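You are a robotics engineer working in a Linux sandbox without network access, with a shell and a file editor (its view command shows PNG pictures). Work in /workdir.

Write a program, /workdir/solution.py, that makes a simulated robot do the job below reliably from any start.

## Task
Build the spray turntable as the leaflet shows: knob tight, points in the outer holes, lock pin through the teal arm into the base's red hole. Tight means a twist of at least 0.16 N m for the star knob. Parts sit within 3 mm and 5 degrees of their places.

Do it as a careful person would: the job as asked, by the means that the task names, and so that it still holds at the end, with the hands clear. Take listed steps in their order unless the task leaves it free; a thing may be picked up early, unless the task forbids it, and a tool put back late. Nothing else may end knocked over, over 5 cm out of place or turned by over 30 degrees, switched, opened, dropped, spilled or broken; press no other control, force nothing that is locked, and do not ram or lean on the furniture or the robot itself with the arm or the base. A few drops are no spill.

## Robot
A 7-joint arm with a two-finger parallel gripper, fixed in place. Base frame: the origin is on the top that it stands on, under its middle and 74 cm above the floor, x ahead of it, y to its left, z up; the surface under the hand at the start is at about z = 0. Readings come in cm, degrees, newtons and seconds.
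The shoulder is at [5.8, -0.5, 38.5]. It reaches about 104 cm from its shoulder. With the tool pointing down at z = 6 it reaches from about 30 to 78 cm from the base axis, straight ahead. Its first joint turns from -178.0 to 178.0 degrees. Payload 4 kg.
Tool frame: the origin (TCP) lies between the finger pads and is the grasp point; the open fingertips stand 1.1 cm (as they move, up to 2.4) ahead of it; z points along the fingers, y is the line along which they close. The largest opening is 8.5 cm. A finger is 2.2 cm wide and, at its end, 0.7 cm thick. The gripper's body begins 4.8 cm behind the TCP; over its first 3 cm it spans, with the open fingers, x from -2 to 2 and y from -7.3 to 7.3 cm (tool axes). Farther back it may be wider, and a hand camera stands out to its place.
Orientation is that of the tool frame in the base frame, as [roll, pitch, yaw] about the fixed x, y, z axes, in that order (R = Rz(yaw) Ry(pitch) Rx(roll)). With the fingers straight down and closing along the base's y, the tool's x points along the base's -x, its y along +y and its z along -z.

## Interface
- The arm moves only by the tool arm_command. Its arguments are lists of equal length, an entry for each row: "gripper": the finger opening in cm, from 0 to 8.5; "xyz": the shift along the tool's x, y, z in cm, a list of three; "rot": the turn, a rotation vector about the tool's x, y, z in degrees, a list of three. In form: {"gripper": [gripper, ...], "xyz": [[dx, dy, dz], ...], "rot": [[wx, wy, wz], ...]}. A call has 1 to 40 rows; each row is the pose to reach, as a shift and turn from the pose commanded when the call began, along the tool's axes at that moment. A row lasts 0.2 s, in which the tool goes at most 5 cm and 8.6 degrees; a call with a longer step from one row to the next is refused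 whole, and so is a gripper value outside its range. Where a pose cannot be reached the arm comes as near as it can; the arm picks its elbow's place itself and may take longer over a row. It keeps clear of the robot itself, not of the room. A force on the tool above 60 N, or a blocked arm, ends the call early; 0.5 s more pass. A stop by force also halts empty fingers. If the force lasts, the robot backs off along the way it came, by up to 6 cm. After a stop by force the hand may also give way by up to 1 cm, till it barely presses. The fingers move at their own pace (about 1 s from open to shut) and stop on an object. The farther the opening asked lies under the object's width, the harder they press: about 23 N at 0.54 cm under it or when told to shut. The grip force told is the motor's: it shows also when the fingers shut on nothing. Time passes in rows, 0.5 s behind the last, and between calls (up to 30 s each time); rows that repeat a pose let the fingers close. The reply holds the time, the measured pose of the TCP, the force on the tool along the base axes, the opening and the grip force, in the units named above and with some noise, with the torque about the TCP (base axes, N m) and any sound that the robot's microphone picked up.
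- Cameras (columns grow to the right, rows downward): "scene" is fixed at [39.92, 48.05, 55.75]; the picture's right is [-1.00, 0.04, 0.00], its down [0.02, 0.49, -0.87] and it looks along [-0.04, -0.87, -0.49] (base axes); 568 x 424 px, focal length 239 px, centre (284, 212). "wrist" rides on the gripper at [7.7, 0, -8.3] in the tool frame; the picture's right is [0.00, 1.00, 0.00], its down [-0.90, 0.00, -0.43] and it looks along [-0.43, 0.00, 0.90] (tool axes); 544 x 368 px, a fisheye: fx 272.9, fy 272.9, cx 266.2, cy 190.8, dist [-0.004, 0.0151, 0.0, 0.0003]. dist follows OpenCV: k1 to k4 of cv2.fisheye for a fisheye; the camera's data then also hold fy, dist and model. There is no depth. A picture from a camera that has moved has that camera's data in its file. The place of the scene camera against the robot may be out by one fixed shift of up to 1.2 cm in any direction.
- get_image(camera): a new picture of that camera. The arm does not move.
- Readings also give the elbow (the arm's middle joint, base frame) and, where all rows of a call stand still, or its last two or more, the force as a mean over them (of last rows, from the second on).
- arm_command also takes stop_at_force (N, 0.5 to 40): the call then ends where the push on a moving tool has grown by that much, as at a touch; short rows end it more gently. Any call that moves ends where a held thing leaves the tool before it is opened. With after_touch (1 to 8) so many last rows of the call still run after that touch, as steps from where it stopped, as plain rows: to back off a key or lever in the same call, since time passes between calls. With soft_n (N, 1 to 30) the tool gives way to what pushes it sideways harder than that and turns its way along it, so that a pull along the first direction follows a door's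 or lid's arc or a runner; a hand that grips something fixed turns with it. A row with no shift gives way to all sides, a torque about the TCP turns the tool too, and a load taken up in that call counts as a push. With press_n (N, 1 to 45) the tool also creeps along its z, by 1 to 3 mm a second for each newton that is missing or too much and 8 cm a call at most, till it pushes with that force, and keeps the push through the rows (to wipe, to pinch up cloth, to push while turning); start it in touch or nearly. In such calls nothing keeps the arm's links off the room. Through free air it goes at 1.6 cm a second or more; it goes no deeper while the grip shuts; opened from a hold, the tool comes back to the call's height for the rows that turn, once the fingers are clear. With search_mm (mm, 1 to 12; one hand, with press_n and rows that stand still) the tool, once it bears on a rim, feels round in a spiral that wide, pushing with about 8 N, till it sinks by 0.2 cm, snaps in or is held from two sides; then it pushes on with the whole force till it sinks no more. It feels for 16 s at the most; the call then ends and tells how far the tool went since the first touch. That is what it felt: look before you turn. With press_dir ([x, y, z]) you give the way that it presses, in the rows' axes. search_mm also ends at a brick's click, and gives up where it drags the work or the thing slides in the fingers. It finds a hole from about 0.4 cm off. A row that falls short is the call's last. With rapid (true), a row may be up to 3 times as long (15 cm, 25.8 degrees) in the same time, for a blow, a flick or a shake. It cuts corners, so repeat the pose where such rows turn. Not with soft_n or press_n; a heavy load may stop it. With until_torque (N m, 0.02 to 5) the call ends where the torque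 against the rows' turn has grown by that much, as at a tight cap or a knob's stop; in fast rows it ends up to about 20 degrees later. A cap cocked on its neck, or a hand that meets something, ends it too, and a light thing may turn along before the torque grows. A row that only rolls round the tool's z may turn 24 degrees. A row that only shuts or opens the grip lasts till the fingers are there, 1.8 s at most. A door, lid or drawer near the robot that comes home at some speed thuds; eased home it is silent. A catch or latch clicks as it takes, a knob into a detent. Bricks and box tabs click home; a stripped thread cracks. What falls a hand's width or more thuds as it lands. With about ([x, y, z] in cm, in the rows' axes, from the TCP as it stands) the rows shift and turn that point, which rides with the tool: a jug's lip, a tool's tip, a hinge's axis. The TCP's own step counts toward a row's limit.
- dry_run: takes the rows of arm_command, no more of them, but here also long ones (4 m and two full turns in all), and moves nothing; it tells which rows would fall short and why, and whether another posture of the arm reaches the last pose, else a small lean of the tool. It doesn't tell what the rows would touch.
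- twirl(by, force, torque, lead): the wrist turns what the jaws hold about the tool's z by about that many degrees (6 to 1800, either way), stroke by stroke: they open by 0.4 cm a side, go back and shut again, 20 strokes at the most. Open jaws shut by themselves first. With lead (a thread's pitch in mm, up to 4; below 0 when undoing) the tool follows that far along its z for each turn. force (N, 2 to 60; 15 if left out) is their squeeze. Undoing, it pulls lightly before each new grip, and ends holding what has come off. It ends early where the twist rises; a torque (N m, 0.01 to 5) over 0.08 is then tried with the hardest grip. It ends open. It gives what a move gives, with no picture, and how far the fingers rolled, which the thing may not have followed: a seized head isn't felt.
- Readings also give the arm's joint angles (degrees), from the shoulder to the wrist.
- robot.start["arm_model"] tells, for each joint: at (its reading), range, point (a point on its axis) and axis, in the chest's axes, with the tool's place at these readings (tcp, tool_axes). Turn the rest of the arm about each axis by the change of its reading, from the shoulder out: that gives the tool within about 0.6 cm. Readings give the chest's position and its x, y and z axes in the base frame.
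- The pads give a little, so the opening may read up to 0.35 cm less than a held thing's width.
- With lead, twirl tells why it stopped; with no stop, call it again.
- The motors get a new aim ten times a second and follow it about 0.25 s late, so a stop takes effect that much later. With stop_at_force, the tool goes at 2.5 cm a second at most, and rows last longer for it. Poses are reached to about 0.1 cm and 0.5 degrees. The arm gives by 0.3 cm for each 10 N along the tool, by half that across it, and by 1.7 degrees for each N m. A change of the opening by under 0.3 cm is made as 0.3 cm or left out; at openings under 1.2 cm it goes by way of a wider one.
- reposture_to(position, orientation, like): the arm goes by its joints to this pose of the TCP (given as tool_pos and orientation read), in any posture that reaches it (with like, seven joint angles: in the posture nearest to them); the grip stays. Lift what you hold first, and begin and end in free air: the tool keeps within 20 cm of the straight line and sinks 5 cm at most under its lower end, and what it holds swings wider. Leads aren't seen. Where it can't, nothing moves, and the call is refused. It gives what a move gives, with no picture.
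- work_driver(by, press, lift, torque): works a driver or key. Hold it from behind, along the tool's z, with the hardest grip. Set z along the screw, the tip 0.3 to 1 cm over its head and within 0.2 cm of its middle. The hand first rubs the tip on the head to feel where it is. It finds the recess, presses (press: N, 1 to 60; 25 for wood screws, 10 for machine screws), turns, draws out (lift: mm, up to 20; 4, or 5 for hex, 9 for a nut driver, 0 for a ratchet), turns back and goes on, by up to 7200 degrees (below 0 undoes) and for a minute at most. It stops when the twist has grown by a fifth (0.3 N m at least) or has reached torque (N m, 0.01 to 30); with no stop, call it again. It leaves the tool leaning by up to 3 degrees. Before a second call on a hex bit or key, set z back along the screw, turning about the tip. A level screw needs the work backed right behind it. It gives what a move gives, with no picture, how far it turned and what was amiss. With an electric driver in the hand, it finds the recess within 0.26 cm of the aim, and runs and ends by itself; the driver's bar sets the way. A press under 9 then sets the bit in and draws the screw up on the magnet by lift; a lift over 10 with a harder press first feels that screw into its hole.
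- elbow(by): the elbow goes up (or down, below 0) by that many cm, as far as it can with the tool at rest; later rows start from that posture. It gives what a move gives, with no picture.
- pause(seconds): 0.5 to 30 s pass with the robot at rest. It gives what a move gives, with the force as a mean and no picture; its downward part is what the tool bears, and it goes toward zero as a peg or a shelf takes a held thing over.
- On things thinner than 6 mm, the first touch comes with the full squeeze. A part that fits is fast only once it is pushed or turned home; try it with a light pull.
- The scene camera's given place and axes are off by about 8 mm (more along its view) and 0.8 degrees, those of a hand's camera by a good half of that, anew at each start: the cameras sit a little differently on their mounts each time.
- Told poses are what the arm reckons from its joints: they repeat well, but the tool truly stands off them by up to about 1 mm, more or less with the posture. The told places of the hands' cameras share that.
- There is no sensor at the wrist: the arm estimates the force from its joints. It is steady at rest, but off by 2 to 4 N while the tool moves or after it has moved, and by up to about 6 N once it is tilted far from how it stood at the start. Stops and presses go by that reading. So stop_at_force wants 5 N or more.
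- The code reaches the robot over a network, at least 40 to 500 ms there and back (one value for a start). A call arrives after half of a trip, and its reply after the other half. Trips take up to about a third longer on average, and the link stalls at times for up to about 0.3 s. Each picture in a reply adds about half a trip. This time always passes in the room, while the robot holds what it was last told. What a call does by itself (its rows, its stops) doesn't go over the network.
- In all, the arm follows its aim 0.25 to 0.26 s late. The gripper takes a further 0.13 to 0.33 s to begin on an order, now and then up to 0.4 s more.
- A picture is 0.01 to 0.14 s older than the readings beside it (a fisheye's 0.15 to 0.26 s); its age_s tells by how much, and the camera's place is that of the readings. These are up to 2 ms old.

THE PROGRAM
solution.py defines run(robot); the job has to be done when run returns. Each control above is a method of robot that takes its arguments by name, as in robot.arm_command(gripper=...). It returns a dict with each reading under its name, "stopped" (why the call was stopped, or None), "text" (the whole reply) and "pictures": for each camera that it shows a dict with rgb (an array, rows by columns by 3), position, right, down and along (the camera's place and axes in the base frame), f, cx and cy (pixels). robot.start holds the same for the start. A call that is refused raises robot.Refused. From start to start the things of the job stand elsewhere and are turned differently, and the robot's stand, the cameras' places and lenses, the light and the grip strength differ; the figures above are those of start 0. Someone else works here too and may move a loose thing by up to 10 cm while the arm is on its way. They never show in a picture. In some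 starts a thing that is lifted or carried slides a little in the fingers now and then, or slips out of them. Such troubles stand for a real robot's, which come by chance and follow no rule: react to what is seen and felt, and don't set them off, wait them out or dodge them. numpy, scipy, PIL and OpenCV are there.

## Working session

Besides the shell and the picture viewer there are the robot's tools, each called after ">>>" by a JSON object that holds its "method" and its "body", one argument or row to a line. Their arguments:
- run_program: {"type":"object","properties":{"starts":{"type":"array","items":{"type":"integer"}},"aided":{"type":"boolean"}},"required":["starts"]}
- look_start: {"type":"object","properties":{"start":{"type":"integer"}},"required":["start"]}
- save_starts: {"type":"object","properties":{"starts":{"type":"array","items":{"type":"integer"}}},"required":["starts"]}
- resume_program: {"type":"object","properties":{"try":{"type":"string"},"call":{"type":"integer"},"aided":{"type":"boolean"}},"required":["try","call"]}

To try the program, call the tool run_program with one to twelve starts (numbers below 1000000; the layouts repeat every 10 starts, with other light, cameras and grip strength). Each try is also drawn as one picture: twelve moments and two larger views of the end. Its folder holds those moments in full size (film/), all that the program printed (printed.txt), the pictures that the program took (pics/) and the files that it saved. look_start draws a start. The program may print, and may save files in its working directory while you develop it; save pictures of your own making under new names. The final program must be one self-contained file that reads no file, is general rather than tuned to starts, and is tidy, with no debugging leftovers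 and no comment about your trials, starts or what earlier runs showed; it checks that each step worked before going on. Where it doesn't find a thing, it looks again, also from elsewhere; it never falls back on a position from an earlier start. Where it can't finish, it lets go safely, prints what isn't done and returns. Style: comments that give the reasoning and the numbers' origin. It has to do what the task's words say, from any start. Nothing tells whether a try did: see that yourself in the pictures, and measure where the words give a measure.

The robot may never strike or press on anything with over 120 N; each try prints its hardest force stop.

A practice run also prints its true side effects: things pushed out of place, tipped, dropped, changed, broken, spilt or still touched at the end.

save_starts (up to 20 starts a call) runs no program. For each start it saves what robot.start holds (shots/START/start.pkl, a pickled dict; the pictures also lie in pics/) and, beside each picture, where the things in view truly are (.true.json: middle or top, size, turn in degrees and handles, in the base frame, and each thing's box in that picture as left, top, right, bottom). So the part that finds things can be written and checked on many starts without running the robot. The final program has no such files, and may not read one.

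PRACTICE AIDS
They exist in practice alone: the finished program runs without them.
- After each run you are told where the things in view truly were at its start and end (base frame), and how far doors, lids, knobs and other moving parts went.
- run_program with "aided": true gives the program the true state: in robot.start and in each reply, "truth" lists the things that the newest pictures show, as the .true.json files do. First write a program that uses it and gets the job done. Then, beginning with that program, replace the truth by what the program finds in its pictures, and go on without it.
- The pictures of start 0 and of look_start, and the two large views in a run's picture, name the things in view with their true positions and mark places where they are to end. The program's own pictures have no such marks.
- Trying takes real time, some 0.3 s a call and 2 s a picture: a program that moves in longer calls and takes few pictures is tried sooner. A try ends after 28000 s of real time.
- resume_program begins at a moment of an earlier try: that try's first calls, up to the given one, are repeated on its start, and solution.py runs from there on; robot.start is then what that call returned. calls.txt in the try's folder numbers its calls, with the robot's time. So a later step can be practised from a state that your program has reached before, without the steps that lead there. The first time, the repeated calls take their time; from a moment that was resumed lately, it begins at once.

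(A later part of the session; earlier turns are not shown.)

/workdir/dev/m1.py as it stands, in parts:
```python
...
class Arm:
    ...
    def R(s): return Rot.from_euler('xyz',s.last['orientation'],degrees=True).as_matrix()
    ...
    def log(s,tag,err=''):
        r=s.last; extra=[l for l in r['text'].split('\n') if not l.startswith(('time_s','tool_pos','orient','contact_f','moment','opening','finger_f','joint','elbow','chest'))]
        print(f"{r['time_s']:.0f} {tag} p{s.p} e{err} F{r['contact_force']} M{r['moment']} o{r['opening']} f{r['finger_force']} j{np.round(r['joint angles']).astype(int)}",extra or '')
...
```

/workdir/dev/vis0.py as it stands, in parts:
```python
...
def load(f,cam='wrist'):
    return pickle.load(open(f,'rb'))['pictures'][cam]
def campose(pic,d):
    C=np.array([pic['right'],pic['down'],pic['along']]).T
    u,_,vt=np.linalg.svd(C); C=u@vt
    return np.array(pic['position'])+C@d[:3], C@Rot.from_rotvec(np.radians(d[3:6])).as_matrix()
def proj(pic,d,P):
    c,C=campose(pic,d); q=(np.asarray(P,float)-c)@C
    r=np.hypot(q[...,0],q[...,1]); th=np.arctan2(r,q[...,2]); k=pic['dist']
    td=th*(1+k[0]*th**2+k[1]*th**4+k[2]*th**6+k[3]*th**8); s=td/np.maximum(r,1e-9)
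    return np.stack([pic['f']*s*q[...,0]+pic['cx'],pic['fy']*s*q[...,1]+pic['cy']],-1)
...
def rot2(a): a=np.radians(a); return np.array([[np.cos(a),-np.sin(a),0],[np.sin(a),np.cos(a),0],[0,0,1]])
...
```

View /workdir/v/a.png

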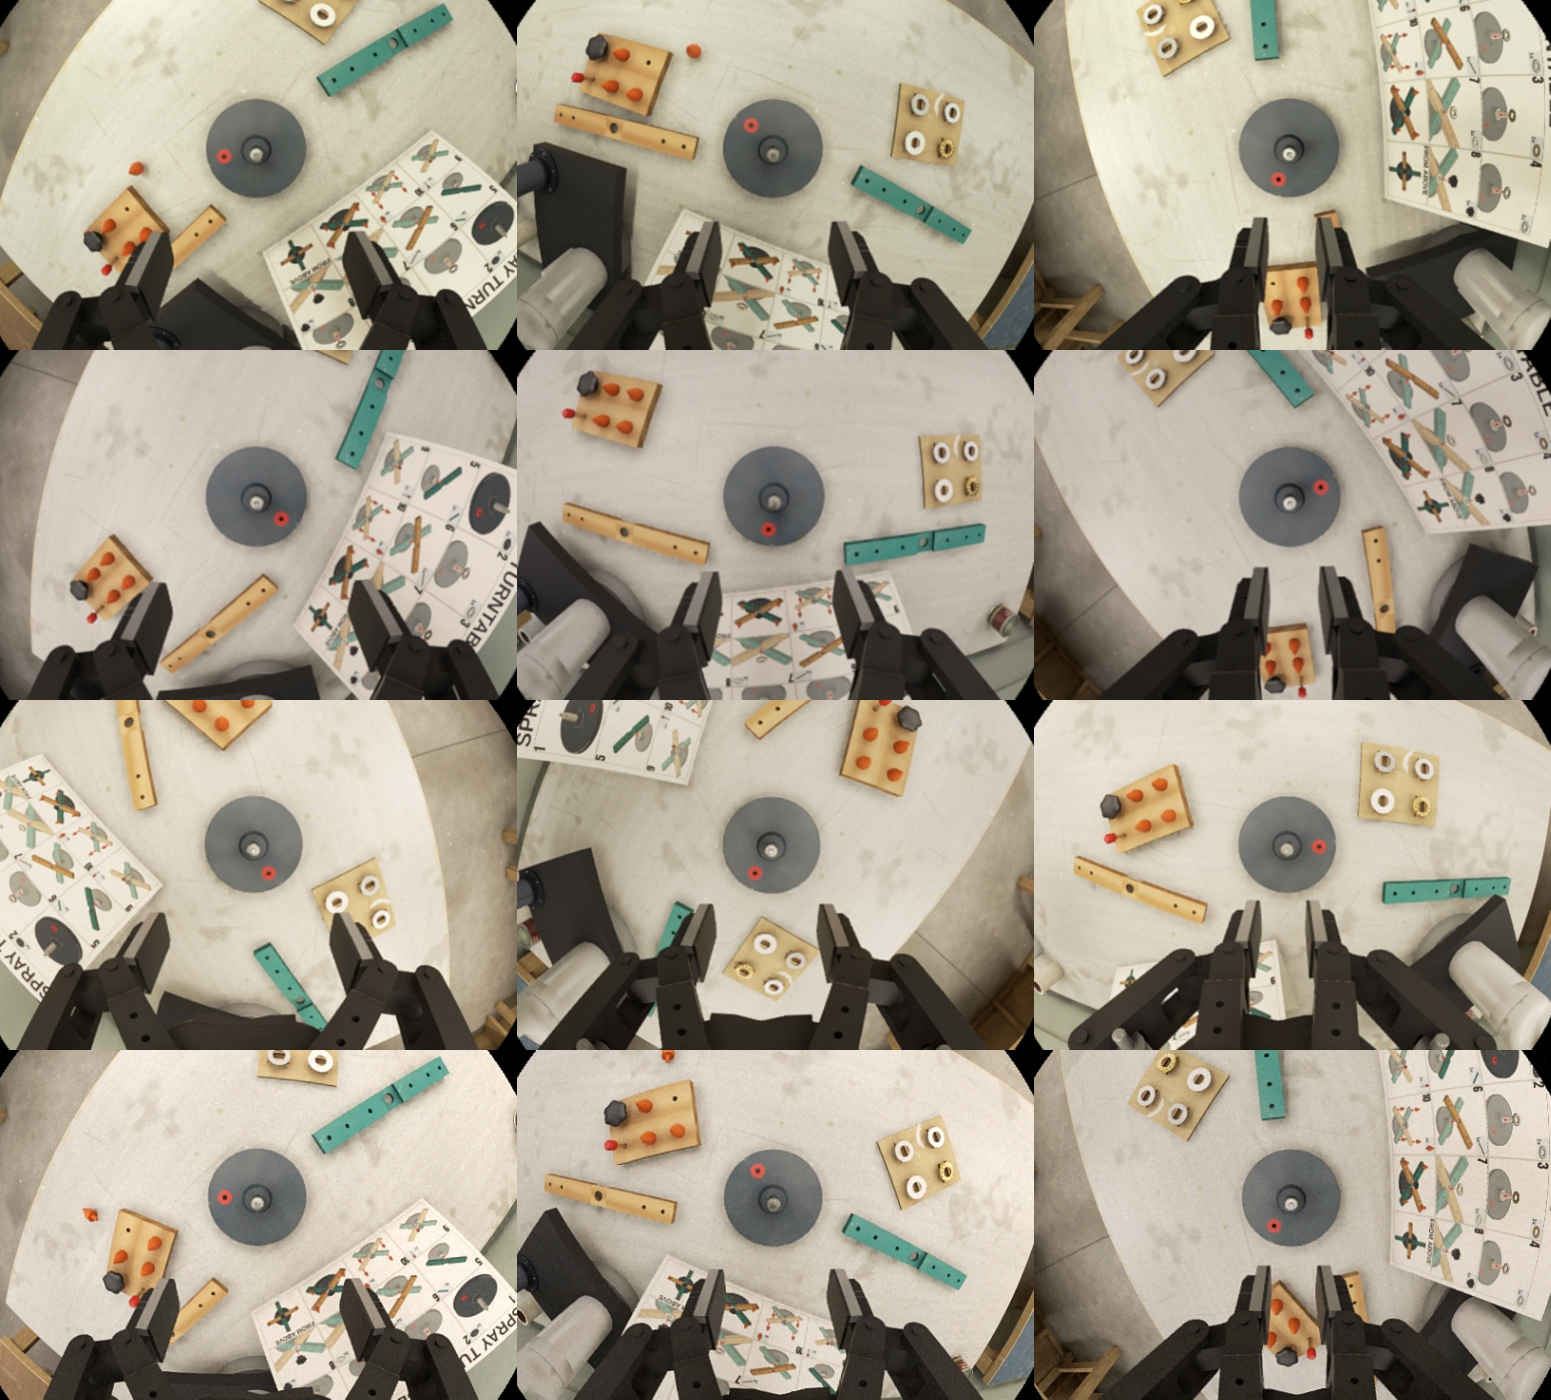

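View /workdir/v/b.png

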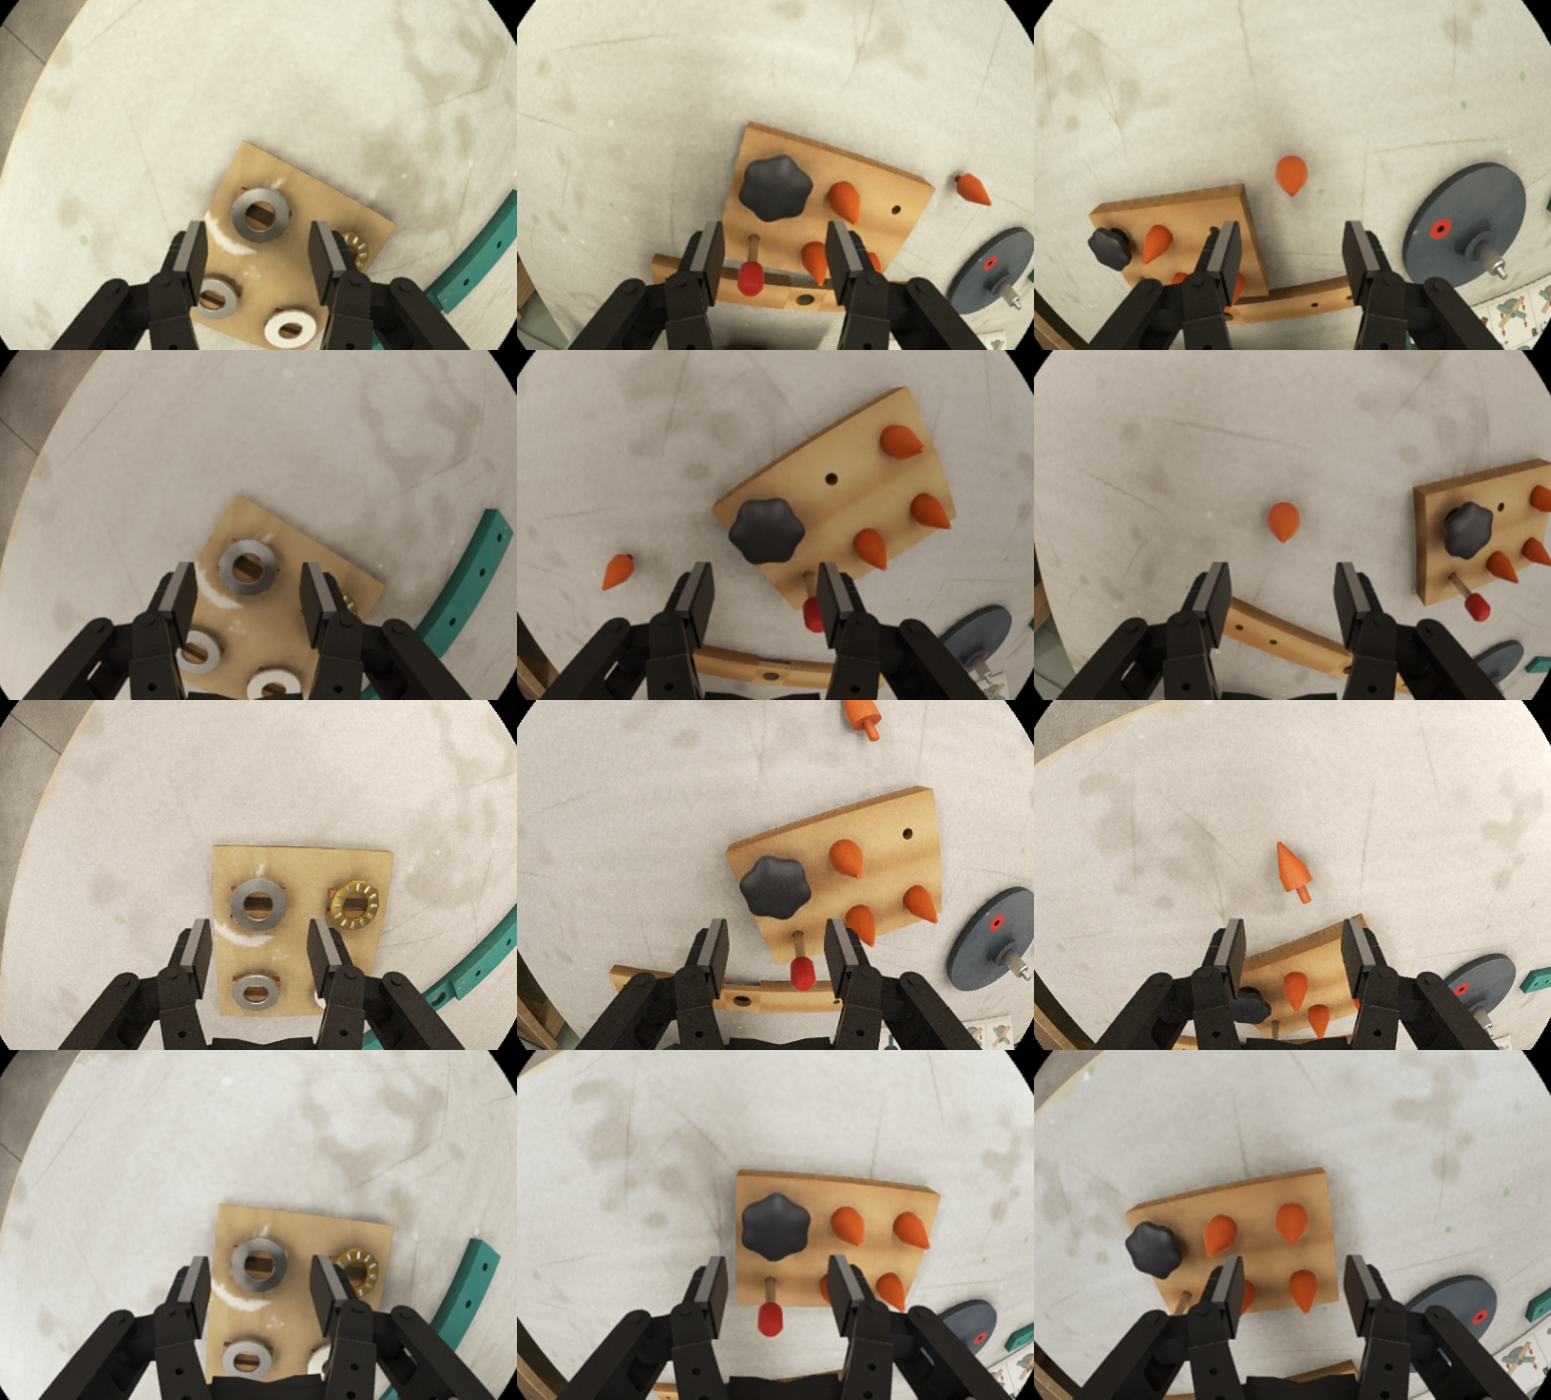

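```bash
mkdir -p /workdir/src && cd /workdir && cat > t8.py <<'E'
exec(open('dev/vis0.py').read())
import glob,collections
S=collections.defaultdict(list)
def pj(p,P):
    if 'dist' in p: return proj(p,np.zeros(6),P)
    c,C=campose(p,np.zeros(6)); q=(np.asarray(P,float)-c)@C; return q[...,:2]/q[...,2:]*p['f']+[p['cx'],p['cy']]
for f in sorted(glob.glob('runs/009_start*/00*.pkl')):
    r=pickle.load(open(f,'rb'))
    for cam,p in r['pictures'].items():
        im=cv2.GaussianBlur(p['rgb'].astype(np.float32),(0,0),.7)+4
        L=np.log(im); lum=L.mean(-1); ok=lum>np.percentile(lum,55)
        w=np.median(L[ok],0); L=L-w
        F=np.stack([L[...,0]-L[...,1],L[...,2]-L[...,1],L.mean(-1)],-1)
        for t in r['truth']:
            n=t['name']; c=np.array(t['centre']); R=rot2(t['yaw'])
            Q={'turntable base':[[-5,0,-2.6],[0,5,-2.6],[0,-5,-2.6]],'lower cross arm':[[8,0,.9],[-8,0,.9],[13,0,.9]],'upper cross arm':[[8,0,.9],[-8,0,.9],[3,0,.9]],'point block':[[-2.7,0,1.2],[2.7,0,1.2],[-7,0,1.2]],'bearing board':[[0,0,-.1],[0,5,-.1],[-6,0,-.1]],'painting point':[[0,0,0]],'lock pin':[[0,0,2.8]],'star knob':[[0,0,1.2],[.8,0,1.2]],'roller cage':[[1.8,0,.2],[-1.8,0,.2],[0,1.8,.2]]}.get(n)
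            if Q is None: continue
            for u,v in pj(p,np.array(Q)@R.T+c):
                if 5<u<540 and 5<v<(225 if cam=='wrist' else 420): S[n,cam].append(F[int(v),int(u)])
for k in sorted(S):
    a=np.array(S[k]); print(k,len(a),*[np.percentile(a[:,i],[3,15,50,85,97]).round(2) for i in range(3)])
E
python3 t8.py
```

```text
('bearing board', 'scene') 39 [-0.01  0.02  0.06  0.12  0.14] [-0.31 -0.26 -0.19 -0.05 -0.01] [-0.65 -0.34 -0.13 -0.02  0.15]
('bearing board', 'wrist') 60 [0.07 0.07 0.08 0.12 0.16] [-0.3  -0.28 -0.25 -0.22 -0.21] [-0.41 -0.3  -0.19 -0.14 -0.12]
('lock pin', 'scene') 20 [0.25 0.33 0.44 0.86 1.07] [-0.41 -0.35 -0.25 -0.23 -0.15] [-1.14 -1.   -0.57 -0.42 -0.32]
('lock pin', 'wrist') 17 [0.18 0.54 0.99 1.26 1.31] [-0.29 -0.22 -0.12 -0.05 -0.01] [-1.11 -1.06 -0.73 -0.52 -0.13]
('lower cross arm', 'scene') 60 [-0.66 -0.62 -0.53 -0.2   0.06] [-0.08 -0.05 -0.03 -0.01 -0.  ] [-1.76 -0.94 -0.57 -0.37 -0.33]
('lower cross arm', 'wrist') 87 [-0.66 -0.62 -0.56 -0.52 -0.49] [-0.07 -0.06 -0.04 -0.03 -0.03] [-0.74 -0.63 -0.54 -0.47 -0.44]
('painting point', 'scene') 80 [0.2  0.3  0.6  0.76 0.85] [-0.89 -0.82 -0.62 -0.34 -0.13] [-1.25 -0.96 -0.71 -0.33 -0.23]
('painting point', 'wrist') 136 [0.33 0.67 0.76 0.85 0.89] [-0.97 -0.9  -0.82 -0.72 -0.36] [-1.12 -1.03 -0.86 -0.75 -0.43]
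('point block', 'scene') 51 [0.08 0.13 0.17 0.25 0.45] [-0.55 -0.35 -0.31 -0.26 -0.16] [-0.74 -0.36 -0.2  -0.11 -0.06]
('point block', 'wrist') 91 [0.12 0.13 0.18 0.26 0.29] [-0.43 -0.39 -0.34 -0.31 -0.27] [-0.63 -0.46 -0.3  -0.2  -0.15]
('roller cage', 'scene') 60 [-0.01  0.04  0.1   0.16  0.25] [-0.45 -0.37 -0.22 -0.13 -0.  ] [-1.06 -0.62 -0.24 -0.05  0.09]
('roller cage', 'wrist') 80 [0.02 0.07 0.12 0.2  0.24] [-0.7  -0.59 -0.34 -0.25 -0.06] [-0.97 -0.69 -0.39 -0.17 -0.05]
('star knob', 'scene') 40 [-0.04 -0.02  0.01  0.05  0.27] [-0.31 -0.03  0.03  0.04  0.05] [-1.39 -1.05 -0.8  -0.62 -0.58]
('star knob', 'wrist') 70 [-0.    0.01  0.02  0.05  0.07] [-0.05 -0.03  0.01  0.03  0.04] [-1.5  -1.41 -0.96 -0.76 -0.55]
('turntable base', 'scene') 60 [-0.14 -0.11 -0.07 -0.04 -0.02] [0.02 0.04 0.07 0.1  0.11] [-1.03 -0.84 -0.68 -0.51 -0.44]
('turntable base', 'wrist') 156 [-0.09 -0.07 -0.06 -0.04 -0.02] [0.01 0.03 0.05 0.07 0.09] [-0.96 -0.84 -0.69 -0.59 -0.52]
('upper cross arm', 'scene') 56 [0.09 0.11 0.14 0.22 0.29] [-0.41 -0.38 -0.33 -0.28 -0.27] [-0.45 -0.32 -0.17 -0.11 -0.07]
('upper cross arm', 'wrist') 48 [0.12 0.12 0.16 0.19 0.22] [-0.46 -0.42 -0.36 -0.32 -0.25] [-0.42 -0.34 -0.25 -0.19 -0.18]
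```

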